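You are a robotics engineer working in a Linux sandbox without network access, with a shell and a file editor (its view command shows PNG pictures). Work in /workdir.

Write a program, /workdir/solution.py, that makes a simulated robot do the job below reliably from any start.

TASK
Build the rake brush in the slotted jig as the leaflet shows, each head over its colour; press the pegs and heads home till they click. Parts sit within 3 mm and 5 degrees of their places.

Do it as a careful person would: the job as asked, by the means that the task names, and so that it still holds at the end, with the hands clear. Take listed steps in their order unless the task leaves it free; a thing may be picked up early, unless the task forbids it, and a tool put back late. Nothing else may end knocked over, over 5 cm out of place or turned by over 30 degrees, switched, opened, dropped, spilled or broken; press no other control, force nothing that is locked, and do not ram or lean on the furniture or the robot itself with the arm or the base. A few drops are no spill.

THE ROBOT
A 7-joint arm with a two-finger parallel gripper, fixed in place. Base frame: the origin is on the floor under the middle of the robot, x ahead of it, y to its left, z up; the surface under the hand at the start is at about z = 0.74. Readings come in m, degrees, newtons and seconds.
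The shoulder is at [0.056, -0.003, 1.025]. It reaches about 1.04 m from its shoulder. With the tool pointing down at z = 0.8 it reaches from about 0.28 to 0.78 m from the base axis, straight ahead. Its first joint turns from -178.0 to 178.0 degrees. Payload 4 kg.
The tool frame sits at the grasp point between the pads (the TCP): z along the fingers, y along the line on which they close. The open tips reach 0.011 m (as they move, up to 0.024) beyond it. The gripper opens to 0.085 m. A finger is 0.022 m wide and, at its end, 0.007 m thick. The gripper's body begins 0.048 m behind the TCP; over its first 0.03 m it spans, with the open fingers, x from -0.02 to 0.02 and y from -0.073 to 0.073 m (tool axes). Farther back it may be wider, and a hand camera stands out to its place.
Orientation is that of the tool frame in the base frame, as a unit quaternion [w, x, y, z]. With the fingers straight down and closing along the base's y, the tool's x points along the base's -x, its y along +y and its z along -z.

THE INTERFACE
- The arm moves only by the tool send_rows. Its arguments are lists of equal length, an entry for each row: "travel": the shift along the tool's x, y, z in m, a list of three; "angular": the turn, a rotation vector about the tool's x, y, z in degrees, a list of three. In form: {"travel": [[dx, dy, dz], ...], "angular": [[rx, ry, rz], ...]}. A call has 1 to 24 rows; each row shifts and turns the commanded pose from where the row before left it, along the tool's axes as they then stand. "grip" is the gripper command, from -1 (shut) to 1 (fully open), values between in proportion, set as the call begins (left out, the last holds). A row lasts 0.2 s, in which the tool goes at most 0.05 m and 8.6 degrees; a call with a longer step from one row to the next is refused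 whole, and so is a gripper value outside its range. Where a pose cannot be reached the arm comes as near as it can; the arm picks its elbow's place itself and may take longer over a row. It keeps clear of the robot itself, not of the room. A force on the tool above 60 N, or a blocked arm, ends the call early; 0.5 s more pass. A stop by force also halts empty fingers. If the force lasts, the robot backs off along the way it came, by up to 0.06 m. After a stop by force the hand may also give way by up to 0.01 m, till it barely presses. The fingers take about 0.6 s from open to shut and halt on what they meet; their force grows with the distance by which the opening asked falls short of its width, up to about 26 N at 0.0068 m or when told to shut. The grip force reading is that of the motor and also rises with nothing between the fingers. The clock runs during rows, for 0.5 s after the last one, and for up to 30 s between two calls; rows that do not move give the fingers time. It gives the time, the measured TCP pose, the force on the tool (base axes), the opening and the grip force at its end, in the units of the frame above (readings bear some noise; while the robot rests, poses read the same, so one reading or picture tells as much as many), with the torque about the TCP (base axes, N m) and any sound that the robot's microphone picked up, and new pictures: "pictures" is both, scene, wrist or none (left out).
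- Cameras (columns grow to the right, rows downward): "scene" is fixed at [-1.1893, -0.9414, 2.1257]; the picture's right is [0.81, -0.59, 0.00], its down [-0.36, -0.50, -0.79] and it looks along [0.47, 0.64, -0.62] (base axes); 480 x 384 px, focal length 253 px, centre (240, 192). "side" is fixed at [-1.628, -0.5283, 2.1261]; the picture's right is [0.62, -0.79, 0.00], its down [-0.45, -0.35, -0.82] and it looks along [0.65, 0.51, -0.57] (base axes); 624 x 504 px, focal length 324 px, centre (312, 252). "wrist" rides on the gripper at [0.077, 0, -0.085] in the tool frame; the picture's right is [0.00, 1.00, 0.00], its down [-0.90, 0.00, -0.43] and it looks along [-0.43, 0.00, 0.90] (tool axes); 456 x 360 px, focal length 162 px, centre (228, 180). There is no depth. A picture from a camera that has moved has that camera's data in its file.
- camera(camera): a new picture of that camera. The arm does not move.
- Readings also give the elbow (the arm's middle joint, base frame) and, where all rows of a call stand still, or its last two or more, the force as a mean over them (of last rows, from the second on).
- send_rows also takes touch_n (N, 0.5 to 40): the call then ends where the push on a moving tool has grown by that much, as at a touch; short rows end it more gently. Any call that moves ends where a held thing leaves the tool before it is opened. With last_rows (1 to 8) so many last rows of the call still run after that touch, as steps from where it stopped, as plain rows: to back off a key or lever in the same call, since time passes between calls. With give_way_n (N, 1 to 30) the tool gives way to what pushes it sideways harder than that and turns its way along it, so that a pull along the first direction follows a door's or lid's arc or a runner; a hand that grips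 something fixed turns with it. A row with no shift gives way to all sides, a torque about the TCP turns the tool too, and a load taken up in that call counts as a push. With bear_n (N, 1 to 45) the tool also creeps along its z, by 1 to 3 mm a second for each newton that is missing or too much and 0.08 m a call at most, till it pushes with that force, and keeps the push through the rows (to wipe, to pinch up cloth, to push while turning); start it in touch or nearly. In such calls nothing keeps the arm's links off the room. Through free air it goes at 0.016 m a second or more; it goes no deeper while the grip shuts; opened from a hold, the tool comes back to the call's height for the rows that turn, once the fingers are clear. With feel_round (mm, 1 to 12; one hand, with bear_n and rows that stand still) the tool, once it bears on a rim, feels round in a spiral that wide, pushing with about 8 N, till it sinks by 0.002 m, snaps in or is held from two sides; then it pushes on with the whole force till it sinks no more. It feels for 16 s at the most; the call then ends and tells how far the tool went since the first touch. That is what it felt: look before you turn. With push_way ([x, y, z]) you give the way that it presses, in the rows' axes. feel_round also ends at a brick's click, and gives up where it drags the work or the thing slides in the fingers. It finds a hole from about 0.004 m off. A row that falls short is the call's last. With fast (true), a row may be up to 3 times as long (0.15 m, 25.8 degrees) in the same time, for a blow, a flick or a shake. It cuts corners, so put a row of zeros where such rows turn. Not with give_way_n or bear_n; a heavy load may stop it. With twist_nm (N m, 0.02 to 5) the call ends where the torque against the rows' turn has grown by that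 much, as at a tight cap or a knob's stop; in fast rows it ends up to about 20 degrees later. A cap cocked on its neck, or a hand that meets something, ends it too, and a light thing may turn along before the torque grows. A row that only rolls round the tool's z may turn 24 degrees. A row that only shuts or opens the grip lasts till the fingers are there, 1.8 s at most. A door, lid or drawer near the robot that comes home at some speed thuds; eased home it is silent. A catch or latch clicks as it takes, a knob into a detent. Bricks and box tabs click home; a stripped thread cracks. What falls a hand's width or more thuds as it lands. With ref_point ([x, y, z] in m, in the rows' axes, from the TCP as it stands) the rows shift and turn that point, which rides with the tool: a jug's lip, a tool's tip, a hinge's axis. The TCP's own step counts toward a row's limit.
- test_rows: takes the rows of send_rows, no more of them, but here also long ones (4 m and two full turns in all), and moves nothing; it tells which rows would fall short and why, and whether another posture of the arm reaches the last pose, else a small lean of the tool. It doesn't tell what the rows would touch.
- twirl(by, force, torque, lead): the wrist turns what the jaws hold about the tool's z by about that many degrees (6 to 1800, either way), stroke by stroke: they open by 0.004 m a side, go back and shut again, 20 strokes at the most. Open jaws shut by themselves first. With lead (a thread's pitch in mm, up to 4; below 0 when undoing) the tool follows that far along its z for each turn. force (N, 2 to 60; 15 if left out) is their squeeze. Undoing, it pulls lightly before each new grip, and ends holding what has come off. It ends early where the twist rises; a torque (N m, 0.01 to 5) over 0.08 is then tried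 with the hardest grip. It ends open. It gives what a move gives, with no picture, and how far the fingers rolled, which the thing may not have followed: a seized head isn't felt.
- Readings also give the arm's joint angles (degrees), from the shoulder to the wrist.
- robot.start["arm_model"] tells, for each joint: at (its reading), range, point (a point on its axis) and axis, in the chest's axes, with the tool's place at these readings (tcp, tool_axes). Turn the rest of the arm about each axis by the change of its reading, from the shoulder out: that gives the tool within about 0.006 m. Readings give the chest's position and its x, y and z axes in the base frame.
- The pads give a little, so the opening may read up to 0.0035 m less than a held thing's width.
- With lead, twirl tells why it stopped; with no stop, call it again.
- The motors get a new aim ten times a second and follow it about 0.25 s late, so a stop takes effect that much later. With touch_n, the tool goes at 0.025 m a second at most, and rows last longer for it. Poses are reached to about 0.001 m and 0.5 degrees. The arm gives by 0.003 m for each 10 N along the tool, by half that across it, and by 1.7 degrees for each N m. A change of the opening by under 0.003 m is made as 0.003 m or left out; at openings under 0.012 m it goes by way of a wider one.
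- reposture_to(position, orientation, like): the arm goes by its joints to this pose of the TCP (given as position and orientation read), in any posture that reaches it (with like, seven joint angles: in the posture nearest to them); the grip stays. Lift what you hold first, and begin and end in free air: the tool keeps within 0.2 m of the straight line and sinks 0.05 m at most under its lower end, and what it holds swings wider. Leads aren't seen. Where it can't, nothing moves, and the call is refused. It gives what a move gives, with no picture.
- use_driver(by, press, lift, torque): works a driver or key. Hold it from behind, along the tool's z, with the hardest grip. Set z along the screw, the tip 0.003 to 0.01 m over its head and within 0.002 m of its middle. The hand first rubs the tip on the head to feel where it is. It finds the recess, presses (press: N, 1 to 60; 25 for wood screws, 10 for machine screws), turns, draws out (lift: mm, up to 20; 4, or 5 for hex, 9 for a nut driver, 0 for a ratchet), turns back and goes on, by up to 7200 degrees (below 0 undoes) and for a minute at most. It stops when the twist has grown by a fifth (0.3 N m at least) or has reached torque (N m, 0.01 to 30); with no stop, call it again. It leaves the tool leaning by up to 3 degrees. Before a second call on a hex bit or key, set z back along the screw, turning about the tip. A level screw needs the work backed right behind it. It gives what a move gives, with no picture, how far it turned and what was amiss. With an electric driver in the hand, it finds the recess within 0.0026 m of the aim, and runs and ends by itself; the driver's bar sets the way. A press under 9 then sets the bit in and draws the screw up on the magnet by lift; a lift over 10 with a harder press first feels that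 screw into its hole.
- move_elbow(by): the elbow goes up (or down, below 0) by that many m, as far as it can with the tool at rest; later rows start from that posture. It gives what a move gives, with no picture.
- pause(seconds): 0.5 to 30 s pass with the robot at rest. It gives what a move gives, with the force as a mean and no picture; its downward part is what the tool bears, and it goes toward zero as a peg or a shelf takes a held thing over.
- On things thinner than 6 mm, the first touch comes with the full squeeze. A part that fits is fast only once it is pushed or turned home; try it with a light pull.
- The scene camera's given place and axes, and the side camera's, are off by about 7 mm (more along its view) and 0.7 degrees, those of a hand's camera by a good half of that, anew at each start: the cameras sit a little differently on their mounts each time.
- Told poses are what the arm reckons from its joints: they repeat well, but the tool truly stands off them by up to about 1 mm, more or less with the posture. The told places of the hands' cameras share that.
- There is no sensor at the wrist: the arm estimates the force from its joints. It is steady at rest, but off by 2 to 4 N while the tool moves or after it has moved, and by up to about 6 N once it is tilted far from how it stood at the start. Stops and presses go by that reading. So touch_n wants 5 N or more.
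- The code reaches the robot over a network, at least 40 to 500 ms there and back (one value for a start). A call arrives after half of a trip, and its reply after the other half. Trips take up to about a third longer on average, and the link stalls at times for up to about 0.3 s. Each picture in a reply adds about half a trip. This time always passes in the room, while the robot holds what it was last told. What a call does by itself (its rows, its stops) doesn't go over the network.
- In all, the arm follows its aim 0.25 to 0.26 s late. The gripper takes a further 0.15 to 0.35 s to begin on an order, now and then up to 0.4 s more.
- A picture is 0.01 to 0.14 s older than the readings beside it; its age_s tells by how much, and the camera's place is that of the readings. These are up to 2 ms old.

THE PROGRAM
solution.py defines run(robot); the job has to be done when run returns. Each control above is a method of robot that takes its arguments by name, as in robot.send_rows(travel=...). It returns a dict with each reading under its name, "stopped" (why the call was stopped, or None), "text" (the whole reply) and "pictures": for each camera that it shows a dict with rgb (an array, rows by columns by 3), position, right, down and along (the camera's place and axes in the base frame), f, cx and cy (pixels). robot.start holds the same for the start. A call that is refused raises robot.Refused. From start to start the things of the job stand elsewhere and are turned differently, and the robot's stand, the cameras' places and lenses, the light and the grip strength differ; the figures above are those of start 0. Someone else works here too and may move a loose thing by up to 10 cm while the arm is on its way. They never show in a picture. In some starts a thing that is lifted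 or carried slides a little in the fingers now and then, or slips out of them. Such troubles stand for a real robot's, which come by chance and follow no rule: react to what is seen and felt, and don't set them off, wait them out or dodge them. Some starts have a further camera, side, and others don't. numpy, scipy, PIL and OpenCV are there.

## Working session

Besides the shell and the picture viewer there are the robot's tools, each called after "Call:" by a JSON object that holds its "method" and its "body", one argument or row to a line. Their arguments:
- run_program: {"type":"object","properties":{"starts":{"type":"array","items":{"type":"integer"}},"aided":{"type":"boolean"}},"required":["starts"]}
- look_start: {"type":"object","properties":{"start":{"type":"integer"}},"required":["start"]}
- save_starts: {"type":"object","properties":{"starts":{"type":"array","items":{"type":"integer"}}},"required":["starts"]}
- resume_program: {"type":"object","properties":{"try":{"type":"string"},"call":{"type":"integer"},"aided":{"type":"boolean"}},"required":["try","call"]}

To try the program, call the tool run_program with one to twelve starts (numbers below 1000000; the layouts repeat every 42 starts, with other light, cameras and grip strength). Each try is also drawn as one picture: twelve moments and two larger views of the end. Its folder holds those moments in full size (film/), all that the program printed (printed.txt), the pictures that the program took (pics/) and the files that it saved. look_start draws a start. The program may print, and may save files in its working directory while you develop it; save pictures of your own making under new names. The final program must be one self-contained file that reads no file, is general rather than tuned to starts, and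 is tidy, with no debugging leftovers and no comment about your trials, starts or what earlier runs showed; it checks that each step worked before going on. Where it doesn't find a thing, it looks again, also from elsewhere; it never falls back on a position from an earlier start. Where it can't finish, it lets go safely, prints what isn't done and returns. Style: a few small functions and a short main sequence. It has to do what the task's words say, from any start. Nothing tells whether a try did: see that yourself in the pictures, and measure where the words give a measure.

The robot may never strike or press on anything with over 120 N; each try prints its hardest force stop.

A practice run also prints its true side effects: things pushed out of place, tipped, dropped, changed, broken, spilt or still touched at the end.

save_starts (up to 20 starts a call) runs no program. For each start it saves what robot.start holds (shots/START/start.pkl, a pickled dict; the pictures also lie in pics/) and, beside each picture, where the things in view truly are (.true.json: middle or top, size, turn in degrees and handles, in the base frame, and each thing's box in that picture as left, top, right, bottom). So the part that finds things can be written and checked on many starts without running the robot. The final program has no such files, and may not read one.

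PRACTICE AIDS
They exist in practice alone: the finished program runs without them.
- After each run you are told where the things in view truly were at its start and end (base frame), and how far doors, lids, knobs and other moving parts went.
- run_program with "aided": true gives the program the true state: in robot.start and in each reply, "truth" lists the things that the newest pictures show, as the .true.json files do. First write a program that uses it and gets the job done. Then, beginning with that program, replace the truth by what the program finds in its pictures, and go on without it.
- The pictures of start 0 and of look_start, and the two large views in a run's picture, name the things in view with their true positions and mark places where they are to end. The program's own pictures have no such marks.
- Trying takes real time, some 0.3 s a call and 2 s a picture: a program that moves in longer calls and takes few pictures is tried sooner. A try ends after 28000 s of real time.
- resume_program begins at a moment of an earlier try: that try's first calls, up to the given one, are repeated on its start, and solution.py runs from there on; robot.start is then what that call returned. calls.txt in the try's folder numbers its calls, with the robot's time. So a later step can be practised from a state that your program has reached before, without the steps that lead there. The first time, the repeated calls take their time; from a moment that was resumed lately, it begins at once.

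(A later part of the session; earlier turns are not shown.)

Call:
{"method": "run_program", "body": {
  "starts": [0,2,3,4,5,7,8,9],
  "aided": true
}}

```text
start 0: the program ran to its end; ended at 1522 s after 846 calls; force stops 0; side effects: none; picture: runs/020_start0/film.png
truly, at the start (base frame, m): brush stock middle [0.458, -0.35, 0.751], turned -109.0 degrees; brush yoke middle [0.252, -0.625, 0.745], turned 46.0 degrees; short cane middle [0.678, -0.364, 0.778], turned -135.0 degrees; short cane middle [0.649, -0.393, 0.778], turned -135.0 degrees; short cane middle [0.62, -0.422, 0.778], turned -135.0 degrees; short cane middle [0.591, -0.451, 0.778], turned -135.0 degrees; short cane middle [0.562, -0.48, 0.778], turned -135.0 degrees; flax brush head middle [0.285, -0.687, 0.761], turned 61.0 degrees; pine brush head middle [0.292, -0.791, 0.749], turned 1.0 degrees; rush brush head middle [0.186, -0.591, 0.749], turned 155.0 degrees; heather brush head middle [0.249, -0.81, 0.749], turned 92.0 degrees; hemp brush head middle [0.34, -0.508, 0.749], turned 134.0 degrees
truly, at the end (base frame, m): brush stock middle [0.438, -0.509, 0.802], turned -136.0 degrees; brush yoke middle [0.438, -0.51, 0.868], turned 44.0 degrees; flax brush head middle [0.599, -0.278, 0.749], turned 43.0 degrees; pine brush head middle [0.454, -0.494, 0.928], turned 10.0 degrees; rush brush head middle [0.438, -0.509, 0.928], turned 44.0 degrees; heather brush head middle [0.422, -0.525, 0.928], turned 58.0 degrees; hemp brush head middle [0.406, -0.54, 0.928], turned 31.0 degrees; locking peg middle [0.391, -0.555, 0.865], turned 2.0 degrees; locking peg middle [0.485, -0.463, 0.866], turned -162.0 degrees; rake brush leaflet middle [0.597, -0.667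, 0.873], turned -135.0 degrees
Trouble: the fingers missed the peg.
Trouble: the fingers missed the peg.
Trouble: the flax head didn't click.
Trouble: the flax head didn't click.
Trouble: the flax head didn't click.
Trouble: the flax head didn't click.
Trouble: the flax head didn't click.
Trouble: the flax head didn't click.
calls 846 t 1522 mounted 14 clicks 6 parked peg hemp peg heat pine cpu 152

start 2: the program ran to its end; ended at 1122 s after 625 calls; force stops 0; side effects: none; picture: runs/020_start2/film.png
truly, at the start (base frame, m): brush stock middle [0.462, 0.209, 0.751], turned -105.0 degrees; brush yoke middle [0.472, -0.273, 0.745], turned 15.0 degrees; short cane middle [0.637, 0.272, 0.778], turned -90.0 degrees; short cane middle [0.637, 0.231, 0.778], turned -90.0 degrees; short cane middle [0.637, 0.19, 0.778], turned -90.0 degrees; short cane middle [0.637, 0.149, 0.778], turned -90.0 degrees; short cane middle [0.637, 0.108, 0.778], turned -90.0 degrees; flax brush head middle [0.551, -0.108, 0.756], turned -113.0 degrees; pine brush head middle [0.371, -0.049, 0.749], turned -51.0 degrees; rush brush head middle [0.441, 0.009, 0.749], turned 70.0 degrees; heather brush head middle [0.664, -0.188, 0.749], turned -178.0 degrees; hemp brush head middle [0.611, -0.07, 0.749], turned -2.0 degrees; locking peg middle [0.667, 0.142, 0.746], turned -111.0 degrees; rake brush leaflet middle [0.798, 0.015, 0.873], turned -89.0 degrees; madder ink bottle middle [0.46, -0.39, 0.775], turned -95.0 degrees; walnut ink bottle middle [0.56, -0.405, 0.775], turned -86.0 degrees
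truly, at the end (base frame, m): brush stock middle [0.554, -0.099, 0.786], turned -104.0 degrees; brush yoke middle [0.619, -0.114, 0.782], turned 76.0 degrees; short cane middle [0.635, -0.075, 0.792], turned -106.0 degrees; short cane middle [0.63, -0.096, 0.786], turned -106.0 degrees; short cane middle [0.625, -0.116, 0.781], turned -106.0 degrees; short cane middle [0.62, -0.137, 0.775], turned -107.0 degrees; short cane middle [0.615, -0.157, 0.77], turned -104.0 degrees; flax brush head middle [0.538, -0.166, 0.749], turned 106.0 degrees; pine brush head middle [0.373, -0.116, 0.749], turned 25.0 degrees; rush brush head middle [0.441, 0.009, 0.749], turned 70.0 degrees; heather brush head middle [0.57, -0.022, 0.82], turned -177.0 degrees; hemp brush head middle [0.666, -0.169, 0.763], turned -105.0 degrees; locking peg middle [0.601, -0.176, 0.766], turned 77.0 degrees; locking peg middle [0.632, -0.052, 0.799], turned 76.0 degrees; rake brush leaflet middle [0.799, 0.015, 0.873], turned -89.0 degrees
Trouble: the heather head didn't go in.
Trouble: no free way for the arm.
Trouble: the heather head didn't click.
Trouble: the heather head didn't click.
Trouble: the heather head didn't click.
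Trouble: the heather head didn't click.
calls 625 t 1122 mounted 11 clicks 3 parked peg hemp peg cpu 169

start 3: the program ran to its end; ended at 1163 s after 524 calls; force stops 0; side effects: none; picture: runs/020_start3/film.png
truly, at the start (base frame, m): brush stock middle [0.511, 0.07, 0.751], turned -90.0 degrees; brush yoke middle [0.461, -0.328, 0.745], turned -54.0 degrees; short cane middle [0.687, 0.172, 0.778], turned -90.0 degrees; short cane middle [0.687, 0.131, 0.778], turned -90.0 degrees; short cane middle [0.687, 0.09, 0.778], turned -90.0 degrees; short cane middle [0.687, 0.049, 0.778], turned -90.0 degrees; flax brush head middle [0.456, -0.267, 0.755], turned -36.0 degrees; pine brush head middle [0.566, -0.301, 0.749], turned 159.0 degrees; rush brush head middle [0.505, -0.087, 0.749], turned -141.0 degrees; heather brush head middle [0.521, -0.178, 0.749], turned 7.0 degrees; hemp brush head middle [0.596, -0.022, 0.749], turned -103.0 degrees; locking peg middle [0.573, -0.245, 0.746], turned 169.0 degrees; madder ink bottle middle [0.51, -0.49, 0.775], turned -95.0 degrees; woad ink bottle middle [0.51, -0.565, 0.775], turned -84.0 degrees; walnut ink bottle middle [0.61, -0.505, 0.775], turned -86.0 degrees
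truly, at the end (base frame, m): brush stock middle [0.62, -0.1, 0.802], turned -90.0 degrees; brush yoke middle [0.62, -0.1, 0.868], turned -90.0 degrees; short cane middle [0.62, -0.056, 0.875], turned -90.0 degrees; short cane middle [0.62, -0.078, 0.875], turned -91.0 degrees; short cane middle [0.62, -0.1, 0.875], turned -91.0 degrees; short cane middle [0.62, -0.122, 0.875], turned -90.0 degrees; short cane middle [0.62, -0.144, 0.875], turned -89.0 degrees; flax brush head middle [0.501, 0.081, 0.749], turned 92.0 degrees; pine brush head middle [0.566, -0.301, 0.749], turned 159.0 degrees; rush brush head middle [0.505, -0.087, 0.749], turned -141.0 degrees; heather brush head middle [0.521, -0.178, 0.749], turned 7.0 degrees; hemp brush head middle [0.502, -0.22, 0.749], turned -90.0 degrees; locking peg middle [0.62, -0.166, 0.866], turned 101.0 degrees; locking peg middle [0.557, -0.025, 0.747], turned 104.0 degrees; rake brush leaflet middle [0.844, -0.1, 0.873], turned -90.0 degrees; twine bridle middle [0.51, 0.285, 0.749], turned -90.0 degrees
Trouble: the peg didn't click.
Trouble: the peg didn't click.
Trouble: the peg didn't click.
Trouble: the peg didn't click.
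Trouble: the peg didn't click.
Trouble: the peg didn't click.
calls 524 t 1163 mounted 9 clicks 1 parked peg peg hemp flax cpu 172

start 4: the program ran to its end; ended at 1215 s after 671 calls; force stops 0; side effects: none; picture: runs/020_start4/film.png
truly, at the start (base frame, m): brush stock middle [0.56, 0.153, 0.751], turned -71.0 degrees; brush yoke middle [0.529, -0.308, 0.745], turned -133.0 degrees; short cane middle [0.737, 0.222, 0.778], turned -90.0 degrees; short cane middle [0.737, 0.181, 0.778], turned -90.0 degrees; short cane middle [0.737, 0.14, 0.778], turned -90.0 degrees; flax brush head middle [0.531, -0.011, 0.749], turned -117.0 degrees; pine brush head middle [0.761, -0.37, 0.749], turned 102.0 degrees; rush brush head middle [0.618, -0.282, 0.749], turned 69.0 degrees; heather brush head middle [0.57, 0.004, 0.749], turned 46.0 degrees; hemp brush head middle [0.692, -0.395, 0.749], turned -90.0 degrees; locking peg middle [0.511, -0.134, 0.746], turned 134.0 degrees; twine bridle middle [0.56, 0.335, 0.749], turned -90.0 degrees; brass collar middle [0.56, 0.41, 0.751], turned -90.0 degrees; clamp ring middle [0.56, 0.49, 0.744], turned -90.0 degrees; new tuft middle [0.66, 0.38, 0.777], turned -90.0 degrees; paintbrush handle middle [0.65, 0.56, 0.799], turned -90.0 degrees
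truly, at the end (base frame, m): brush stock middle [0.616, 0.077, 0.76], turned 162.0 degrees; brush yoke middle [0.636, 0.141, 0.763], turned 162.0 degrees; short cane middle [0.679, 0.134, 0.769], turned -15.0 degrees; short cane middle [0.658, 0.14, 0.766], turned -12.0 degrees; flax brush head middle [0.529, -0.01, 0.749], turned 155.0 degrees; pine brush head middle [0.674, 0.198, 0.767], turned 164.0 degrees; rush brush head middle [0.652, 0.198, 0.761], turned -15.0 degrees; heather brush head middle [0.631, 0.204, 0.757], turned -16.0 degrees; hemp brush head middle [0.611, 0.211, 0.754], turned -16.0 degrees; rake brush leaflet middle [0.871, -0.066, 0.873], turned -93.0 degrees
Trouble: the arm was stopped: the held thing left the tool; the commanded pose is now the measured one.
Trouble: the pine head didn't click.
Trouble: the pine head didn't click.
Trouble: the pine head didn't click.
Trouble: the pine head didn't click.
calls 671 t 1215 mounted 13 clicks 5 parked peg pine cpu 110

start 5: the program ran to its end; ended at 944 s after 581 calls; force stops 0; side effects: none; picture: runs/020_start5/film.png
truly, at the start (base frame, m): brush stock middle [0.533, 0.059, 0.751], turned -73.0 degrees; brush yoke middle [0.506, -0.195, 0.745], turned -55.0 degrees; short cane middle [0.687, 0.131, 0.778], turned -90.0 degrees; short cane middle [0.687, 0.09, 0.778], turned -90.0 degrees; short cane middle [0.687, 0.049, 0.778], turned -90.0 degrees; short cane middle [0.687, 0.008, 0.778], turned -90.0 degrees; flax brush head middle [0.468, -0.141, 0.759], turned 116.0 degrees; rush brush head middle [0.507, -0.143, 0.755], turned 81.0 degrees; heather brush head middle [0.465, -0.204, 0.749], turned 111.0 degrees; hemp brush head middle [0.454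, -0.24, 0.749], turned 116.0 degrees; locking peg middle [0.43, 0.058, 0.746], turned -117.0 degrees; locking peg middle [0.522, -0.077, 0.746], turned 162.0 degrees; rake brush leaflet middle [0.825, -0.017, 0.873], turned -94.0 degrees; twine bridle middle [0.51, 0.285, 0.749], turned -90.0 degrees; new tuft middle [0.61, 0.33, 0.777], turned -90.0 degrees
truly, at the end (base frame, m): brush stock middle [0.62, -0.1, 0.802], turned -90.0 degrees; brush yoke middle [0.62, -0.1, 0.868], turned -90.0 degrees; flax brush head middle [0.62, -0.057, 0.928], turned 76.0 degrees; pine brush head middle [0.62, -0.078, 0.928], turned 148.0 degrees; rush brush head middle [0.62, -0.1, 0.928], turned 104.0 degrees; heather brush head middle [0.62, -0.122, 0.928], turned 90.0 degrees; hemp brush head middle [0.621, -0.144, 0.928], turned 89.0 degrees; locking peg middle [0.62, -0.034, 0.866], turned -102.0 degrees; rake brush leaflet middle [0.825, -0.017, 0.873], turned -94.0 degrees
calls 581 t 944 mounted 14 clicks 7 parked peg pine flax rush cpu 101

start 7: the program ran to its end; ended at 773 s after 410 calls; force stops 0; side effects: none; picture: runs/020_start7/film.png
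truly, at the start (base frame, m): brush stock middle [0.399, 0.039, 0.751], turned -91.0 degrees; brush yoke middle [0.407, -0.289, 0.745], turned -143.0 degrees; short cane middle [0.587, 0.122, 0.778], turned -90.0 degrees; short cane middle [0.587, 0.081, 0.778], turned -90.0 degrees; short cane middle [0.587, 0.04, 0.778], turned -90.0 degrees; short cane middle [0.587, -0.001, 0.778], turned -90.0 degrees; short cane middle [0.587, -0.042, 0.778], turned -90.0 degrees; flax brush head middle [0.435, -0.108, 0.749], turned 41.0 degrees; pine brush head middle [0.381, -0.12, 0.749], turned -129.0 degrees; rush brush head middle [0.598, -0.471, 0.749], turned -144.0 degrees; heather brush head middle [0.323, -0.296, 0.749], turned -83.0 degrees; hemp brush head middle [0.524, -0.484, 0.749], turned -140.0 degrees; locking peg middle [0.492, -0.291, 0.746], turned -65.0 degrees; madder ink bottle middle [0.41, -0.54, 0.775], turned -95.0 degrees; walnut ink bottle middle [0.51, -0.555, 0.775], turned -86.0 degrees; woad ink bottle middle [0.41, -0.615, 0.775], turned -84.0 degrees
truly, at the end (base frame, m): brush stock middle [0.52, -0.15, 0.802], turned -90.0 degrees; brush yoke middle [0.52, -0.15, 0.868], turned -90.0 degrees; short cane middle [0.52, -0.105, 0.875], turned -89.0 degrees; short cane middle [0.52, -0.128, 0.875], turned -90.0 degrees; short cane middle [0.52, -0.15, 0.875], turned -93.0 degrees; short cane middle [0.52, -0.171, 0.875], turned -94.0 degrees; short cane middle [0.52, -0.194, 0.875], turned -93.0 degrees; flax brush head middle [0.435, -0.108, 0.749], turned 41.0 degrees; pine brush head middle [0.381, -0.12, 0.749], turned -129.0 degrees; rush brush head middle [0.598, -0.471, 0.749], turned -144.0 degrees; heather brush head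 middle [0.323, -0.296, 0.749], turned -83.0 degrees; hemp brush head middle [0.524, -0.484, 0.749], turned -140.0 degrees; locking peg middle [0.614, 0.125, 0.746], turned -106.0 degrees; locking peg middle [0.614, -0.163, 0.747], turned -130.0 degrees; rake brush leaflet middle [0.73, -0.147, 0.873], turned -91.0 degrees; walnut ink bottle middle [0.51, -0.555, 0.775], turned -86.0 degrees
Trouble: the peg didn't click.
Trouble: the peg didn't click.
Trouble: the peg didn't click.
Trouble: the peg didn't click.
Trouble: the peg didn't click.
Trouble: the peg didn't click.
calls 410 t 773 mounted 8 clicks 0 parked peg cpu 176

start 8: the program ran to its end; ended at 822 s after 523 calls; force stops 0; side effects: none; picture: runs/020_start8/film.png
truly, at the start (base frame, m): brush stock middle [0.483, -0.039, 0.751], turned -92.0 degrees; brush yoke middle [0.422, -0.306, 0.745], turned 92.0 degrees; short cane middle [0.687, -0.042, 0.778], turned -90.0 degrees; flax brush head middle [0.505, -0.38, 0.749], turned -13.0 degrees; pine brush head middle [0.571, -0.249, 0.749], turned 109.0 degrees; rush brush head middle [0.521, -0.247, 0.749], turned -52.0 degrees; heather brush head middle [0.587, -0.421, 0.749], turned 64.0 degrees; hemp brush head middle [0.457, -0.352, 0.755], turned 60.0 degrees; madder ink bottle middle [0.51, -0.54, 0.775], turned -95.0 degrees; woad ink bottle middle [0.51, -0.615, 0.775], turned -84.0 degrees
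truly, at the end (base frame, m): brush stock middle [0.62, -0.15, 0.802], turned -90.0 degrees; brush yoke middle [0.62, -0.15, 0.868], turned 90.0 degrees; short cane middle [0.621, -0.106, 0.875], turned -89.0 degrees; short cane middle [0.62, -0.194, 0.875], turned -89.0 degrees; flax brush head middle [0.62, -0.107, 0.928], turned 33.0 degrees; pine brush head middle [0.62, -0.128, 0.928], turned 90.0 degrees; rush brush head middle [0.62, -0.15, 0.928], turned 90.0 degrees; heather brush head middle [0.62, -0.172, 0.928], turned 81.0 degrees; hemp brush head middle [0.62, -0.194, 0.928], turned 101.0 degrees; locking peg middle [0.62, -0.084, 0.866], turned 122.0 degrees; rake brush leaflet middle [0.82, -0.148, 0.873], turned -90.0 degrees; twine bridle middle [0.51, 0.235, 0.749], turned -90.0 degrees; new tuft middle [0.61, 0.28, 0.777], turned -90.0 degrees; brass collar middle [0.51, 0.31, 0.751], turned -90.0 degrees
calls 520 t 822 mounted 14 clicks 7 parked hemp cpu 74

start 9: the program ran to its end; ended at 753 s after 378 calls; force stops 0; side effects: none; picture: runs/020_start9/film.png
truly, at the start (base frame, m): brush stock middle [0.542, -0.005, 0.751], turned -84.0 degrees; brush yoke middle [0.803, -0.409, 0.745], turned -142.0 degrees; short cane middle [0.737, 0.172, 0.778], turned -90.0 degrees; short cane middle [0.737, 0.131, 0.778], turned -90.0 degrees; short cane middle [0.737, 0.09, 0.778], turned -90.0 degrees; short cane middle [0.737, 0.049, 0.778], turned -90.0 degrees; short cane middle [0.737, 0.008, 0.778], turned -90.0 degrees; flax brush head middle [0.703, -0.403, 0.757], turned -24.0 degrees; pine brush head middle [0.519, -0.332, 0.749], turned -49.0 degrees; rush brush head middle [0.581, -0.331, 0.749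], turned 118.0 degrees; heather brush head middle [0.639, -0.336, 0.749], turned 77.0 degrees; hemp brush head middle [0.589, -0.262, 0.749], turned -110.0 degrees; twine bridle middle [0.56, 0.285, 0.749], turned -90.0 degrees; brass collar middle [0.56, 0.36, 0.751], turned -90.0 degrees; new tuft middle [0.66, 0.33, 0.777], turned -90.0 degrees; clamp ring middle [0.56, 0.44, 0.744], turned -90.0 degrees
truly, at the end (base frame, m): brush stock middle [0.67, -0.1, 0.802], turned -90.0 degrees; brush yoke middle [0.803, -0.409, 0.745], turned -142.0 degrees; flax brush head middle [0.703, -0.403, 0.757], turned -24.0 degrees; pine brush head middle [0.519, -0.332, 0.749], turned -49.0 degrees; rush brush head middle [0.581, -0.331, 0.749], turned 118.0 degrees; heather brush head middle [0.639, -0.336, 0.749], turned 77.0 degrees; locking peg middle [0.767, -0.127, 0.746], turned 50.0 degrees; walnut ink bottle middle [0.66, -0.505, 0.775], turned -86.0 degrees; madder ink bottle middle [0.56, -0.49, 0.775], turned -95.0 degrees; woad ink bottle middle [0.56, -0.565, 0.775], turned -84.0 degrees; rake brush leaflet middle [0.894, -0.1, 0.873], turned -90.0 degrees; weld ink bottle middle [0.56, -0.64, 0.775], turned -98.0 degrees; ink stand middle [0.68, -0.72, 0.754], turned -90.0 degrees; ink set leaflet middle [0.894, -0.72, 0.873], turned -90.0 degrees
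Trouble: no pose within reach for a look.
Trouble: no pose within reach for a look.
Trouble: no pose within reach for a look.
Trouble: no pose within reach for a look.
Trouble: no pose within reach for a look.
Trouble: no pose within reach for a look.
calls 378 t 753 mounted 6 clicks 0 parked peg cpu 192
```

```bash
cd /workdir/runs; for s in 0 2 3 4 5 7 8 9; do echo "=== $s"; grep -E 'held|hover|before release|mounted|!!' 020_start$s/log.txt | python3 -c "
import sys,re
for l in sys.stdin:
    m=re.search(r'\[(.*)\] tilt (\d+)/(\d+)',l)
    if not m: print(l.rstrip()[:150]) if 'no truth' not in l else None; continue
    v=eval(m.group(1)); 
    if max(map(abs,v))>2.2 or abs(int(m.group(2))-int(m.group(3)))>3: print(l.rstrip())
"; done
```

```text
=== 0
   held peg true-est [-0.6, 0.5, 1.1] tilt 90/82
   hover peg true-est [0.6, 0.7, 2.1] tilt 98/90
   before release peg true-est [-0.1, 0.9, 2.2] tilt 98/90
   hover stock true-est [-0.2, -0.7, 2.4] tilt 0/0
   held cane true-est [-0.2, 0.1, 2.4] tilt 0/0
!! pick the fingers missed the peg
!! pick the fingers missed the peg
   held peg true-est [3.1, -3.5, 2.1] tilt 87/82
   hover peg true-est [0.2, 4.0, 1.4] tilt 95/90
   before release peg true-est [0.9, 4.5, 0.4] tilt 92/90
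   mounted hemp head true-est [0.3, -0.4, 2.4] tilt 1/0
   hover heather head true-est [0.3, 0.2, 2.4] tilt 1/0
   mounted heather head true-est [0.3, 0.2, 2.4] tilt 0/0
   before release rush head true-est [-0.0, 0.8, 3.5] tilt 0/1
   mounted rush head true-est [-0.4, 0.1, 2.4] tilt 1/0
   mounted pine head true-est [0.3, 0.0, 2.4] tilt 1/0
   held flax head true-est [-2.2, -1.8, 5.1] tilt 87/88
   hover flax head true-est [-3.8, 4.0, 2.5] tilt 1/0
   before release flax head true-est [-13.5, 22.2, 1.8] tilt 51/2
!! mount the flax head didn't click
!! mount the flax head didn't click
!! mount the flax head didn't click
!! mount the flax head didn't click
!! mount the flax head didn't click
!! mount the flax head didn't click
=== 2
   hover heather head true-est [-0.9, -0.4, -6.3] tilt 1/1
!! mount the heather head didn't go in
   before release heather head true-est [0.1, 0.9, 0.3] tilt 97/90
   held heather head true-est [0.3, -23.5, 0.3] tilt 89/90
!! mount no free way for the arm
   hover heather head true-est [0.3, -23.7, 0.3] tilt 89/90
   before release heather head true-est [0.3, -23.4, 0.5] tilt 89/90
!! mount the heather head didn't click
!! mount the heather head didn't click
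!! mount the heather head didn't click
!! mount the heather head didn't click
=== 3
   held peg true-est [0.1, -1.7, 1.3] tilt 88/82
   hover peg true-est [-0.7, -1.5, -1.5] tilt 6/0
   before release peg true-est [-0.6, -3.7, 5.8] tilt 19/1
!! mount the peg didn't click
!! mount the peg didn't click
!! mount the peg didn't click
!! mount the peg didn't click
!! mount the peg didn't click
!! mount the peg didn't click
=== 4
   #490 t872 repo  [-108.9, -78.1, 218.2] w0.0 [-1.6, 2.3, -0.5] the held thing left the tool; the commanded pose is now the measured one {'heard': 't
!! mount the arm was stopped: the held thing left the tool; the commanded pose is now the measured one
   hover pine head true-est [-0.8, 0.8, -2.6] tilt 2/0
   #533 t981 send {'bear_n': 10, 'feel_round': 5} [5.3, 8.1, 201.3] w17.6 [-1.0, 0.0, 0.1] stopped in row 2: it sank and bears again, or is held from 
!! mount the pine head didn't click
!! mount the pine head didn't click
!! mount the pine head didn't click
!! mount the pine head didn't click
=== 5
   held rush head true-est [-1.2, -0.2, 2.0] tilt 79/83
   hover rush head true-est [0.1, -0.7, 2.2] tilt 86/90
   before release rush head true-est [0.5, 0.0, 3.2] tilt 86/90
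   #379 t645 send {'bear_n': 10, 'feel_round': 5} [-0.6, 56.7, 171.2] w12.8 [-0.9, -0.2, 1.3] stopped in row 2: it sank and bears again, or is held fr
   before release peg true-est [-0.7, -4.1, 7.3] tilt 21/2
   before release heather head true-est [0.5, 2.7, 2.3] tilt 2/1
=== 7
   held peg true-est [2.3, 0.1, 1.5] tilt 89/90
   hover peg true-est [0.3, -2.3, -0.8] tilt 2/0
   before release peg true-est [-2.3, -4.5, 4.7] tilt 14/1
!! mount the peg didn't click
!! mount the peg didn't click
!! mount the peg didn't click
!! mount the peg didn't click
!! mount the peg didn't click
!! mount the peg didn't click
=== 8
=== 9
   held peg true-est [-1.8, -1.5, 1.4] tilt 90/82
   hover peg true-est [-0.5, 0.7, 2.2] tilt 97/90
   before release peg true-est [-1.0, 0.4, 1.8] tilt 97/90
   #103 t215 send {'bear_n': 10, 'feel_round': 5} [-18.1, -1.6, 67.6] w26.0 [-2.1, 1.1, 4.9] stopped in row 2: it sank and bears again, or is held fro
!! locate no pose within reach for a look
!! locate no pose within reach for a look
!! locate no pose within reach for a look
!! locate no pose within reach for a look
!! locate no pose within reach for a look
!! locate no pose within reach for a look
```

```bash
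cd /workdir/runs; grep -h 'located peg' 020_start*/log.txt; echo; awk '/== mount flax/{f=1} f' 020_start0/log.txt | head -60
```

```text
  located peg [65.0, -24.0, 6.0] true-est [-0.6, 0.4, 1.8] tilt 90/82 1.4s
  located peg [-117.0, 2.0, 6.0] true-est [-0.1, 0.0, 0.8] tilt 82/82 2.3s
  located peg [123.0, 252.0, 6.0] true-est [-0.1, 0.0, 1.8] tilt 90/82 1.8s
  located peg [170.0, 273.0, 6.0] true-est [-0.4, 0.4, 2.8] tilt 90/82 1.2s
  located peg [167.0, 269.0, 6.0] true-est [-0.4, 0.1, 2.8] tilt 90/82 1.3s
  located peg [-123.0, 3.0, 6.0] true-est [-0.1, 0.4, 0.9] tilt 90/90 2.0s
  located peg [97.0, 141.0, 7.0] true-est [-0.2, 0.8, -0.3] tilt 90/90 1.8s
  located peg [-120.0, -90.0, 6.0] true-est [-0.0, 0.7, -0.3] tilt 90/90 2.9s
  located peg [110.0, 277.0, 6.0] true-est [-0.1, 0.4, -0.3] tilt 90/90 1.9s
  located peg [-119.0, 123.0, 6.0] true-est [0.0, 0.3, -0.3] tilt 90/90 1.9s
  located peg [96.0, -142.0, 6.0] true-est [-0.5, -0.7, -0.2] tilt 90/90 1.4s
  located peg [-47.0, -145.0, 6.0] true-est [-0.5, -0.6, -0.2] tilt 90/90 1.8s
  located peg [-151.0, 90.0, 6.0] true-est [-0.5, -0.2, 0.8] tilt 90/90 1.9s
  located peg [-117.0, 271.0, 6.0] true-est [-0.1, -1.8, 1.7] tilt 90/82 1.4s
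  located peg [-159.0, -84.0, 6.0] true-est [-1.0, -0.2, -0.5] tilt 90/90 2.2s
  located peg [200.0, 246.0, 7.0] true-est [-0.9, -0.5, -0.5] tilt 90/90 2.0s
  located peg [-116.0, 149.0, 6.0] true-est [-1.1, -0.0, -0.5] tilt 90/90 2.6s
  located peg [-98.0, 23.0, 6.0] true-est [-0.2, 0.4, -0.8] tilt 90/90 1.5s
  located peg [-116.0, 60.0, 6.0] true-est [-0.4, 0.4, -0.8] tilt 90/90 2.8s
  located peg [-189.0, 159.0, 6.0] true-est [-1.0, -0.5, -0.8] tilt 90/90 1.9s
  located peg [-28.0, -140.0, 7.0] true-est [1.1, -0.3, 0.5] tilt 90/90 1.7s
  located peg [-116.0, -60.0, 7.0] true-est [0.8, 0.6, 0.5] tilt 90/90 2.3s
  located peg [-141.0, -10.0, 6.0] true-est [0.3, 0.1, -0.3] tilt 90/90 2.2s
  located peg [-31.0, 109.0, 6.0] true-est [0.5, 0.2, -0.3] tilt 90/90 2.7s
  located peg [80.0, 22.0, 6.0] true-est [-0.8, -1.6, 0.2] tilt 90/82 1.6s

== mount flax head
   #648 t1155 repo  [0.4, 78.1, 330.2] w85.1 [-2.2, 0.8, -0.9]  
   #649 t1157 repo  [-34.4, -61.6, 252.9] w85.1 [-1.6, 2.6, 1.3]  
   #650 t1160 repo  [-70.5, -201.6, 176.4] w85.1 [-1.6, -0.1, -1.4]  
   #651 t1162 repo  [-70.3, -201.6, 76.5] w85.1 [-2.5, 0.5, 0.5]  
   #652 t1162 send  [-70.3, -202.1, 76.4] w85.1 [-1.8, 0.4, 0.8]  
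   #653 t1165 repo  [-43.9, -188.8, 97.8] w85.1 [-0.3, -0.4, 0.5]  
   #654 t1166 send  [-43.9, -188.8, 97.7] w85.1 [-0.2, -0.4, 0.5]  
    fit flax head 0.65 [16.0, -233.0, 20.0]
  located flax head [16.0, -233.0, 20.0] true-est [0.9, -0.6, 2.8] tilt 90/88 1.0s
  pick cost 4.2 w18/44 [3.0, -223.0, 36.0] z [ 0.34  0.48 -0.81] goal [0.0, 44.0, 153.0] put z [ 0.46 -0.8  -0.38]
   #655 t1168 send {'grip': 0.04} [-43.9, -188.8, 97.8] w43.5 [-0.2, -0.4, 0.5]  
   #656 t1170 repo  [2.7, -223.6, 70.9] w43.5 [-1.5, 1.1, -0.9]  
   #657 t1173 send {'touch_n': 7} [2.4, -223.0, 35.3] w43.5 [-1.5, 1.8, 1.2]  
   #658 t1175 send {'grip': -1.0} [-0.5, -225.2, 33.5] w17.6 [-4.8, -0.3, 2.0]  
   #659 t1176 send  [3.0, -223.4, 71.5] w17.6 [1.0, 1.0, -0.7]  
   #660 t1177 send  [2.8, -223.1, 70.7] w17.6 [0.2, -0.1, 0.6]  
   held flax head true-est [-2.2, -1.8, 5.1] tilt 87/88
   #661 t1179 repo  [26.1, -244.8, 326.4] w17.6 [-1.8, 2.5, -2.2]  
   #662 t1183 repo  [-17.1, -93.7, 255.8] w17.6 [-2.1, -0.6, 0.9]  
   #663 t1186 repo  [-10.0, 60.2, 424.6] w17.6 [-3.9, 0.9, -3.3]  
   #664 t1188 repo  [-9.5, 60.4, 204.0] w17.6 [-4.5, 0.9, -0.5]  
   #665 t1189 send  [-9.0, 60.6, 194.5] w17.6 [-3.3, -0.1, -1.7]  
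   #666 t1190 send  [-9.2, 60.3, 194.5] w17.6 [-3.5, 0.2, -1.8]  
   hover flax head true-est [-3.8, 4.0, 2.5] tilt 1/0
   #667 t1192 send {'touch_n': 7} [-8.5, 60.6, 187.6] w17.6 [-3.3, 2.3, -0.7] stopped in row 2: TOUCH; the commanded pose now lies on the row's line, as far along as th 
   #668 t1194 send {'bear_n': 10} [-8.3, 60.5, 186.8] w17.6 [-3.4, 2.4, 9.9]  
   #669 t1210 send {'bear_n': 10, 'feel_round': 5} [-12.9, 63.2, 187.3] w17.6 [-4.0, 0.1, 5.7]  {'the tool went since the first touch': [-0.0011, 0.0053, 0.0003]}
   #670 t1211 send  [-12.4, 63.6, 186.8] w17.6 [-3.4, -0.4, 5.9]  
   #671 t1212 send {'touch_n': 7} [-11.8, 63.1, 185.2] w17.6 [-5.0, 1.6, -1.2] stopped in row 1: TOUCH; the commanded pose now lies on the row's line, as far along as th 
   #672 t1214 send  [-12.7, 64.6, 184.7] w17.6 [-3.0, 2.1, 0.5]  
   #673 t1215 send  [-12.3, 64.7, 184.3] w17.6 [-3.5, 2.4, 3.4]  
   #674 t1216 send  [-12.3, 64.9, 183.8] w17.6 [-4.2, 2.1, 5.6]  
   #675 t1217 send  [-11.5, 64.5, 183.7] w17.6 [-3.8, 2.3, 5.8]  
   #676 t1218 send  [-11.4, 64.3, 183.6] w17.6 [-4.9, 3.7, 7.6]  
   #677 t1219 send  [-11.4, 64.7, 183.4] w17.6 [-5.2, 3.5, 10.3]  
   #678 t1220 send  [-11.1, 64.9, 182.7] w17.6 [-2.5, 3.1, 13.6]  
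   #679 t1221 send  [-11.0, 64.7, 180.5] w17.6 [-2.4, 4.5, 17.3]  
   #680 t1222 send  [-10.8, 65.2, 178.4] w17.6 [-3.9, 5.0, 16.6]  
   #681 t1223 send  [-10.5, 65.4, 176.3] w17.6 [-3.9, 4.6, 17.0]  
   #682 t1224 send  [-10.5, 65.7, 174.1] w17.6 [-4.7, 4.7, 14.4]  
   #683 t1225 send  [-10.2, 65.5, 171.8] w17.6 [-5.4, 3.0, 15.1]  
   #684 t1226 send  [-9.5, 65.7, 170.8] w17.6 [-5.4, 2.8, 16.0]  
   #685 t1227 send  [-9.5, 65.7, 170.8] w17.6 [-5.5, 2.8, 16.1]  
   before release flax head true-est [-13.5, 22.2, 1.8] tilt 51/2
   #686 t1228 send  [-9.1, 66.2, 171.7] w17.6 [-5.7, 0.6, -0.6]  
   #687 t1230 send {'grip': -0.37} [-8.9, 66.1, 172.0] w26.9 [-5.8, 0.7, -1.2]  {'heard': 'thud, thud'}
   #688 t1231 send  [-28.0, 98.0, 187.4] w26.9 [-3.4, 1.0, -3.4]  
  press flax head
   #689 t1232 send {'grip': -0.72} [-27.8, 98.0, 187.0] w11.5 [-3.5, 1.3, -3.5]  
   #690 t1233 repo  [-27.8, 98.0, 247.6] w11.5 [-4.2, 2.3, -3.3]  
   #691 t1236 repo  [-13.8, 71.2, 300.6] w11.5 [-2.4, 0.4, -0.8]  
   #692 t1238 repo  [-3.9, 44.5, 359.1] w11.5 [-2.1, 0.4, -0.6]  
   #693 t1240 repo  [-0.3, 43.8, 294.4] w11.5 [0.4, 1.1, 1.3]  
   #694 t1241 send {'grip': -1.0} [-0.1, 43.7, 295.3] w0.0 [-1.6, 0.9, 0.8]  
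   #695 t1244 send {'touch_n': 6} [0.0, 43.8, 244.9] w0.0 [-2.1, 0.4, 2.5]  
   #696 t1244 send  [-0.2, 43.9, 243.0] w0.0 [-2.1, 0.1, -0.1]  
   #697 t1246 send  [0.2, 43.7, 283.1] w0.0 [-0.6, 1.9, 0.3]  
!! mount the flax head didn't click
   #698 t1247 send  [-0.3, 43.4, 312.6] w0.0 [-2.3, -0.4, -1.6]  
```

```bash
cd /workdir/runs; awk '/== mount heather/{f=1} f' 020_start2/log.txt | head -50; echo ======; awk '/== mount pine/{f=1} f' 020_start4/log.txt | grep -n '' | sed -n '1,140p' | grep -v 'repo \|send  \[' | cut -c1-220 | head -70
```

```text
== mount heather head
   #413 t691 repo  [53.9, -149.3, 102.1] w85.1 [-0.3, 1.5, -0.4]  
   #414 t692 send  [53.7, -149.2, 101.3] w85.1 [-0.4, 1.5, -0.5]  
   #415 t696 repo  [80.6, -135.9, 97.2] w85.1 [-0.1, 1.9, -0.7]  
   #416 t698 repo  [106.8, -123.2, 93.6] w85.1 [1.9, 2.2, -1.1]  
   #417 t699 send  [106.9, -123.2, 93.7] w85.1 [2.1, 2.1, -0.9]  
    fit heather head 0.62 [94.0, -188.0, 9.0]
  located heather head [94.0, -188.0, 9.0] true-est [0.0, 0.1, -0.1] tilt 90/90 2.3s
  pick cost 1.9 w18/35 [94.0, -190.0, 29.0] z [ 0.01 -0.38 -0.92] goal [0.0, -22.0, 153.0] put z [ 0.    0.92 -0.38]
   #418 t702 send {'grip': -0.18} [106.8, -123.2, 93.6] w35.3 [1.9, 2.2, -0.6]  
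   #419 t705 repo  [93.6, -190.0, 63.4] w35.3 [1.3, 2.3, -1.3]  
   #420 t707 send {'touch_n': 7} [93.6, -189.5, 28.1] w35.3 [2.3, 2.5, 0.6]  
   #421 t708 send {'grip': -1.0} [93.5, -189.5, 28.0] w17.6 [2.2, 2.5, 0.8]  
   #422 t709 send  [93.6, -190.4, 63.7] w17.6 [1.3, 1.9, -0.4]  
   #423 t710 send  [93.6, -189.7, 63.4] w17.6 [1.2, 1.8, 0.2]  
   held heather head true-est [-0.1, 1.0, 0.2] tilt 90/90
   #424 t713 repo  [93.4, -190.3, 283.8] w17.6 [0.9, 1.2, 0.5]  
   #425 t716 repo  [0.2, -40.4, 435.9] w17.6 [1.8, 0.1, -0.6]  
   #426 t718 repo  [0.8, -41.1, 223.6] w17.6 [2.4, 0.7, 17.1]  
   #427 t719 send  [0.7, -40.5, 216.6] w17.6 [1.4, 0.2, 22.8]  
   #428 t720 send  [0.1, -40.6, 210.8] w17.6 [0.8, 0.8, 13.0]  
   hover heather head true-est [-0.9, -0.4, -6.3] tilt 1/1
   #429 t721 send {'touch_n': 7} [0.8, -40.3, 207.9] w17.6 [0.5, 0.1, -0.1] stopped in row 2: TOUCH; the commanded pose now lies on the row's line, as far along as th 
   #430 t723 send {'bear_n': 10} [0.3, -41.3, 205.9] w17.6 [0.4, -0.2, 8.6]  
   #431 t740 send {'bear_n': 10, 'feel_round': 5} [2.2, -36.6, 201.7] w17.6 [0.7, 0.9, 9.3]  {'the tool went since the first touch': [0.0017, 0.0046, -0.004]}
   #432 t740 send  [3.2, -36.6, 201.8] w17.6 [0.1, 0.7, 8.2]  
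   #433 t742 send {'touch_n': 7} [3.5, -36.2, 202.0] w17.6 [-0.1, 0.7, 2.4] stopped in row 1: TOUCH; the commanded pose now lies on the row's line, as far along as th 
   #434 t743 send  [3.6, -36.4, 201.9] w17.6 [0.4, 0.4, 5.6]  
   #435 t744 send  [3.6, -36.5, 201.7] w17.6 [0.1, -0.2, 9.3]  
   #436 t745 send  [3.7, -36.6, 201.6] w17.6 [-0.2, -0.4, 13.1]  
   #437 t746 send  [3.7, -36.6, 201.4] w17.6 [-0.5, -0.8, 16.3]  
   #438 t747 send  [3.4, -36.8, 201.3] w17.6 [-0.4, -0.6, 19.3]  
   #439 t748 send  [3.7, -36.2, 200.9] w17.6 [-0.5, -0.9, 21.1]  
   #440 t749 send  [3.8, -36.0, 199.9] w17.6 [0.5, -0.6, 22.4]  
   #441 t750 send  [3.6, -35.5, 197.6] w17.6 [0.1, 0.1, 22.4]  
   #442 t751 send  [3.9, -36.0, 196.8] w17.6 [0.2, -0.5, 24.5]  
   #443 t752 send  [3.9, -36.0, 194.0] w17.6 [0.5, -1.1, 23.3]  
   #444 t753 send  [4.5, -35.4, 193.8] w17.6 [0.4, -0.9, 26.0]  
   #445 t754 send  [4.9, -35.2, 193.6] w17.6 [0.1, -0.6, 29.0]  
   #446 t755 send  [4.7, -34.9, 193.4] w17.6 [0.3, -0.8, 32.4]  
!! mount the heather head didn't go in
   #447 t756 send  [5.5, -34.0, 253.5] w17.6 [0.7, 0.4, -1.2]  
   #448 t758 repo  [5.5, -33.8, 403.6] w17.6 [2.0, -0.0, 0.4]  {'heard': 'thud, thud, thud'}
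   #449 t762 repo  [93.0, -189.5, 213.9] w17.6 [1.0, 2.0, 0.3]  
   #450 t764 repo  [93.1, -189.7, 63.9] w17.6 [1.0, 3.0, -0.4]  
   #451 t766 send {'touch_n': 7} [94.3, -192.2, 31.6] w17.6 [1.4, -0.8, 4.4]  
   #452 t766 send  [94.3, -191.7, 31.2] w17.6 [1.4, -0.6, 4.0]  
   before release heather head true-est [0.1, 0.9, 0.3] tilt 97/90
   #453 t767 send  [94.5, -191.4, 31.4] w17.6 [1.5, 1.7, 1.0]  
   #454 t769 send {'grip': -0.37} [94.4, -191.9, 31.3] w26.3 [1.6, 1.7, 0.3]  
======
1:== mount pine head
9:    fit pine head 0.66 [90.0, -320.0, 9.0]
10:  located pine head [90.0, -320.0, 9.0] true-est [-0.1, -0.1, -0.3] tilt 90/90 1.9s
11:== make room for pine head
12:  plan_parking True 4.9s
13:  pick cost 2.2 w18/35 [88.0, -309.0, 28.0] z [ 0.13 -0.59 -0.79] goal [-120.0, -124.0, 10.0] put z [ 0.    0.61 -0.79]
14:   #458 t805 send {'grip': -0.18} [13.8, -278.6, 73.2] w35.6 [-1.4, 2.2, -0.1]  
17:   #461 t814 send {'touch_n': 7} [88.1, -308.4, 27.6] w35.6 [-2.3, 1.6, 0.8]  
18:   #462 t815 send {'grip': -1.0} [87.7, -308.6, 27.6] w18.0 [-2.2, 1.7, 0.5]  
21:   held pine head true-est [0.0, -0.3, 0.1] tilt 90/90
28:   hover pine head true-est [-0.6, 0.6, 0.9] tilt 90/90
29:   #471 t834 send {'touch_n': 7} [-119.5, -101.7, 28.1] w18.0 [0.7, -0.6, -0.8]  
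31:   before release pine head true-est [-0.2, -0.1, 0.2] tilt 90/90
33:   #474 t837 send {'grip': -0.36} [-119.5, -101.8, 28.5] w27.2 [0.6, -0.4, -0.7]  
36:   #477 t841 send {'grip': 1.0} [-120.0, -126.5, 90.5] w85.2 [0.8, 0.7, -2.3]  
37:== mount pine head
43:    fit pine head 0.7 [-121.0, -90.0, 9.0]
44:  located pine head [-121.0, -90.0, 9.0] true-est [-0.5, 0.3, -0.3] tilt 90/90 3.0s
45:  pick cost 2.2 w18/35 [-121.0, -82.0, 25.0] z [ 0.   -0.79 -0.61] goal [0.0, 22.0, 153.0] put z [ 0.    0.61 -0.79]
46:   #483 t858 send {'grip': -0.18} [-79.8, -51.2, 102.5] w35.2 [-0.9, 0.9, 0.6]  
49:   #486 t866 send {'touch_n': 7} [-121.5, -81.6, 25.1] w35.2 [-2.1, 1.8, -0.1]  
50:   #487 t867 send {'grip': -1.0} [-121.5, -81.5, 25.1] w17.6 [-2.2, 1.8, 0.0]  
53:   held pine head true-est [-0.6, -0.1, -0.8] tilt 90/90
55:!! mount the arm was stopped: the held thing left the tool; the commanded pose is now the measured one
57:   #492 t875 send {'grip': 1.0} [-109.9, -77.3, 275.4] w85.2 [-1.2, 2.8, -2.9]  
77:    fit pine head 0.58 [-105.0, -177.0, 9.0]
78:  find pine head 0.58 [-105.0, -177.0, 9.0] 3.8s
79:    fit flax head 0.6 [-141.0, 40.0, 9.0]
80:  find flax head 0.6 [-141.0, 40.0, 9.0] 3.0s
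81:== mount pine head
89:    fit pine head 0.7 [-105.0, -176.0, 9.0]
90:  located pine head [-105.0, -176.0, 9.0] true-est [-0.6, 0.3, -0.3] tilt 90/90 2.7s
91:  pick cost 2.1 w18/35 [-105.0, -170.0, 24.0] z [-0.03 -0.87 -0.5 ] goal [0.0, 22.0, 153.0] put z [ 0.    0.5  -0.87]
92:   #519 t940 send {'grip': -0.18} [-64.7, -137.2, 101.2] w35.2 [-1.3, 1.8, -0.7]  
95:   #522 t947 send {'touch_n': 7} [-105.0, -169.9, 23.2] w35.2 [-1.7, 0.8, -0.6]  
96:   #523 t949 send {'grip': -1.0} [-105.0, -169.9, 23.1] w17.6 [-1.7, 0.8, -0.7]  
99:   held pine head true-est [-0.3, 0.4, 1.2] tilt 90/90
105:   hover pine head true-est [-0.8, 0.8, -2.6] tilt 2/0
106:   #531 t963 send {'touch_n': 7} [0.7, 8.5, 208.2] w17.6 [0.6, -0.0, 0.5] stopped in row 2: TOUCH; the commanded pose now lies on the row's line, as far along as th 
107:   #532 t965 send {'bear_n': 10} [0.6, 9.1, 207.3] w17.6 [-0.1, -0.6, 10.7]  
108:   #533 t981 send {'bear_n': 10, 'feel_round': 5} [5.3, 8.1, 201.3] w17.6 [-1.0, 0.0, 0.1] stopped in row 2: it sank and bears again, or is held from two sides; the commanded pose i {'the tool went since the first to
110:   #535 t983 send {'touch_n': 7} [6.1, 8.9, 201.1] w17.6 [-2.0, 0.2, 0.0] stopped in row 1: TOUCH; the commanded pose now lies on the row's line, as far along as th 
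125:   before release pine head true-est [0.0, 1.0, 1.1] tilt 3/1
127:   #551 t1002 send {'grip': -0.36} [7.1, 10.6, 197.2] w26.8 [-0.0, -0.2, -1.9]  
129:  press pine head
130:   #553 t1005 send {'grip': -0.72} [8.2, -8.4, 230.9] w19.6 [-2.1, -0.6, -0.8]  
132:   #555 t1009 send {'grip': -1.0} [0.1, 21.8, 295.2] w18.8 [-0.6, 0.2, -3.0]  
133:   #556 t1011 send {'touch_n': 6} [0.0, 22.4, 269.6] w18.8 [-1.5, 0.6, -1.3] stopped in row 3: TOUCH; the commanded pose now lies on the row's line, as far along as th 
```

```bash
cd /workdir/runs; show(){ awk -v pat="$2" -v n="$3" '$0~pat{c++} c>=n' $1/log.txt | head -$4 | sed 's/; the commanded pose.*//' | cut -c1-200; }; show 020_start7 '== mount peg' 2 42 | tail -36; echo =====; show 020_start3 '== mount peg' 4 45 | tail -38
```

```text
   #298 t498 send  [-0.0, -66.2, 169.5] w0.0 [-0.7, 0.8, 0.8]  
   #299 t499 send  [-0.3, -66.0, 167.0] w0.0 [-0.8, 1.0, 2.4]  
   #300 t500 send  [-0.5, -66.0, 207.1] w0.0 [-0.9, 1.4, 0.4]  
!! mount the peg didn't click
   #301 t501 send  [-0.4, -65.9, 237.2] w0.0 [0.3, 0.6, 1.2]  
   #302 t503 send {'grip': 1.0} [-0.3, -65.8, 236.8] w85.1 [0.5, 0.9, 1.3]  
   #303 t506 repo  [-152.3, 308.1, 162.0] w85.1 [-1.3, -0.6, 1.0]  
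   #304 t507 send  [-152.4, 308.1, 161.9] w85.1 [-1.5, -0.5, 1.1]  
   #305 t511 repo  [-139.5, 199.8, 171.6] w85.1 [-0.9, 2.2, 0.6]  
   #306 t514 repo  [-126.9, 90.0, 181.4] w85.1 [-1.5, 3.1, 0.1]  
   #307 t515 send  [-126.9, 90.2, 181.5] w85.1 [-1.5, 3.2, 0.1]  
   #308 t519 repo  [-162.7, -89.8, 159.4] w85.1 [0.1, -0.1, 0.8]  
   #309 t519 send  [-162.6, -89.6, 159.5] w85.1 [0.1, 0.2, 0.9]  
   #310 t522 repo  [-162.9, -269.5, 158.9] w85.1 [-1.4, 4.0, 0.6]  
   #311 t523 send  [-162.6, -269.8, 159.4] w85.1 [-0.9, 3.2, 0.9]  
   #312 t525 repo  [7.6, -269.8, 159.1] w85.1 [-0.7, 1.1, 0.1]  
   #313 t526 send  [7.2, -269.9, 159.2] w85.1 [-0.7, 1.1, 0.2]  
   #314 t529 repo  [-9.8, -89.6, 224.1] w85.1 [-0.5, 0.5, 2.6]  
   #315 t529 send  [-9.8, -89.8, 224.5] w85.1 [-0.4, 0.6, 2.6]  
   #316 t531 repo  [-9.9, -89.6, 255.6] w85.1 [-0.6, 1.3, 0.8]  
   #317 t535 repo  [17.2, 128.7, 191.9] w85.1 [-1.4, 2.7, -1.2]  
   #318 t536 repo  [17.3, 128.2, 161.9] w85.1 [-0.4, 1.4, 1.5]  
   #319 t536 send  [17.5, 128.4, 162.3] w85.1 [-0.5, 1.4, 1.4]  
   #320 t538 repo  [7.5, 270.2, 159.3] w85.1 [-0.7, 2.7, -0.0]  
   #321 t539 send  [7.5, 270.2, 159.4] w85.1 [-0.8, 2.9, -0.1]  
    fit hemp head 0.66 [3.0, -334.0, 9.0]
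  find hemp head 0.66 [3.0, -334.0, 9.0] 3.4s
    fit heather head 0.37 [-201.0, -145.0, 9.0]
    fit heather head 0.16 [-193.0, -144.0, 9.0]
    fit heather head 0.37 [-202.0, -145.0, 9.0]
  find heather head 0.37 [-202.0, -145.0, 9.0] 3.7s
    fit rush head 0.58 [77.0, -320.0, 9.0]
  find rush head 0.58 [77.0, -320.0, 9.0] 2.6s
    fit pine head 0.59 [-140.0, 29.0, 9.0]
  find pine head 0.59 [-140.0, 29.0, 9.0] 3.0s
    fit flax head 0.61 [-84.0, 43.0, 9.0]
=====
   #443 t945 send  [0.0, 66.1, 169.3] w0.0 [0.8, 0.3, -0.5]  
   #444 t946 send  [0.1, 66.1, 167.5] w0.0 [0.3, -0.0, 0.4]  
   #445 t948 send  [0.1, 66.4, 207.7] w0.0 [-1.7, 0.5, -0.9]  
!! mount the peg didn't click
   #446 t949 send  [-0.6, 66.5, 238.0] w0.0 [-0.1, 0.8, -1.3]  
   #447 t951 send {'grip': 1.0} [-0.6, 66.5, 237.8] w85.2 [-0.2, 0.9, -0.7]  
   #448 t955 repo  [-162.3, 269.6, 158.9] w85.2 [0.7, 0.1, -0.4]  
   #449 t956 send  [-162.0, 269.6, 159.0] w85.2 [0.8, -0.0, -0.4]  
   #450 t960 repo  [-162.4, 90.5, 159.6] w85.2 [-0.3, -0.1, -0.9]  
   #451 t961 send  [-162.2, 90.4, 159.7] w85.2 [-0.2, -0.3, -0.9]  
   #452 t965 repo  [-162.2, -90.2, 159.7] w85.2 [-1.2, -0.1, -1.0]  
   #453 t966 send  [-162.1, -89.8, 159.7] w85.2 [-1.2, -0.2, -1.0]  
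   #454 t969 repo  [-162.6, -270.2, 158.8] w85.2 [-0.3, 0.4, -0.4]  
   #455 t970 send  [-162.4, -269.8, 159.3] w85.2 [0.4, 0.2, -0.5]  
   #456 t973 repo  [7.6, -270.0, 159.3] w85.2 [-1.5, -0.7, 0.2]  
   #457 t974 send  [7.6, -269.7, 159.8] w85.2 [-1.2, -0.4, 0.2]  
   #458 t978 repo  [-9.8, -89.5, 224.4] w85.2 [-0.3, -0.5, -0.1]  
   #459 t979 send  [-9.6, -89.9, 224.1] w85.2 [-0.1, -0.7, 0.0]  
   #460 t982 repo  [-10.3, 90.2, 225.2] w85.2 [-1.2, -0.7, -0.7]  
   #461 t983 send  [-10.1, 90.3, 224.3] w85.2 [-1.3, -0.7, 0.1]  
   #462 t986 repo  [7.4, 270.1, 158.8] w85.2 [-1.5, 0.0, -0.8]  
   #463 t987 send  [7.5, 269.9, 159.6] w85.2 [-1.5, -0.1, -0.7]  
    fit hemp head 0.69 [-119.0, -120.0, 9.0]
  find hemp head 0.69 [-119.0, -120.0, 9.0] 3.6s
    fit heather head 0.63 [-99.0, -77.0, 9.0]
  find heather head 0.63 [-99.0, -77.0, 9.0] 2.9s
    fit rush head 0.66 [-116.0, 13.0, 9.0]
  find rush head 0.66 [-116.0, 13.0, 9.0] 3.1s
    fit pine head 0.66 [-55.0, -201.0, 9.0]
  find pine head 0.66 [-55.0, -201.0, 9.0] 3.0s
    fit flax head 0.63 [-119.0, 181.0, 9.0]
  find flax head 0.63 [-119.0, 181.0, 9.0] 3.0s
== mount peg
  press peg
   #464 t1006 send {'grip': -0.72} [7.5, 269.8, 159.5] w11.6 [-1.6, -0.1, -0.6]  
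   #465 t1008 repo  [3.5, 167.9, 189.9] w11.6 [0.5, 0.9, -0.0]  
   #466 t1011 repo  [0.1, 66.4, 220.9] w11.6 [0.5, -0.8, -0.1]  
   #467 t1013 send {'grip': -1.0} [0.2, 66.1, 220.8] w0.0 [0.1, -0.5, 0.1]  
```

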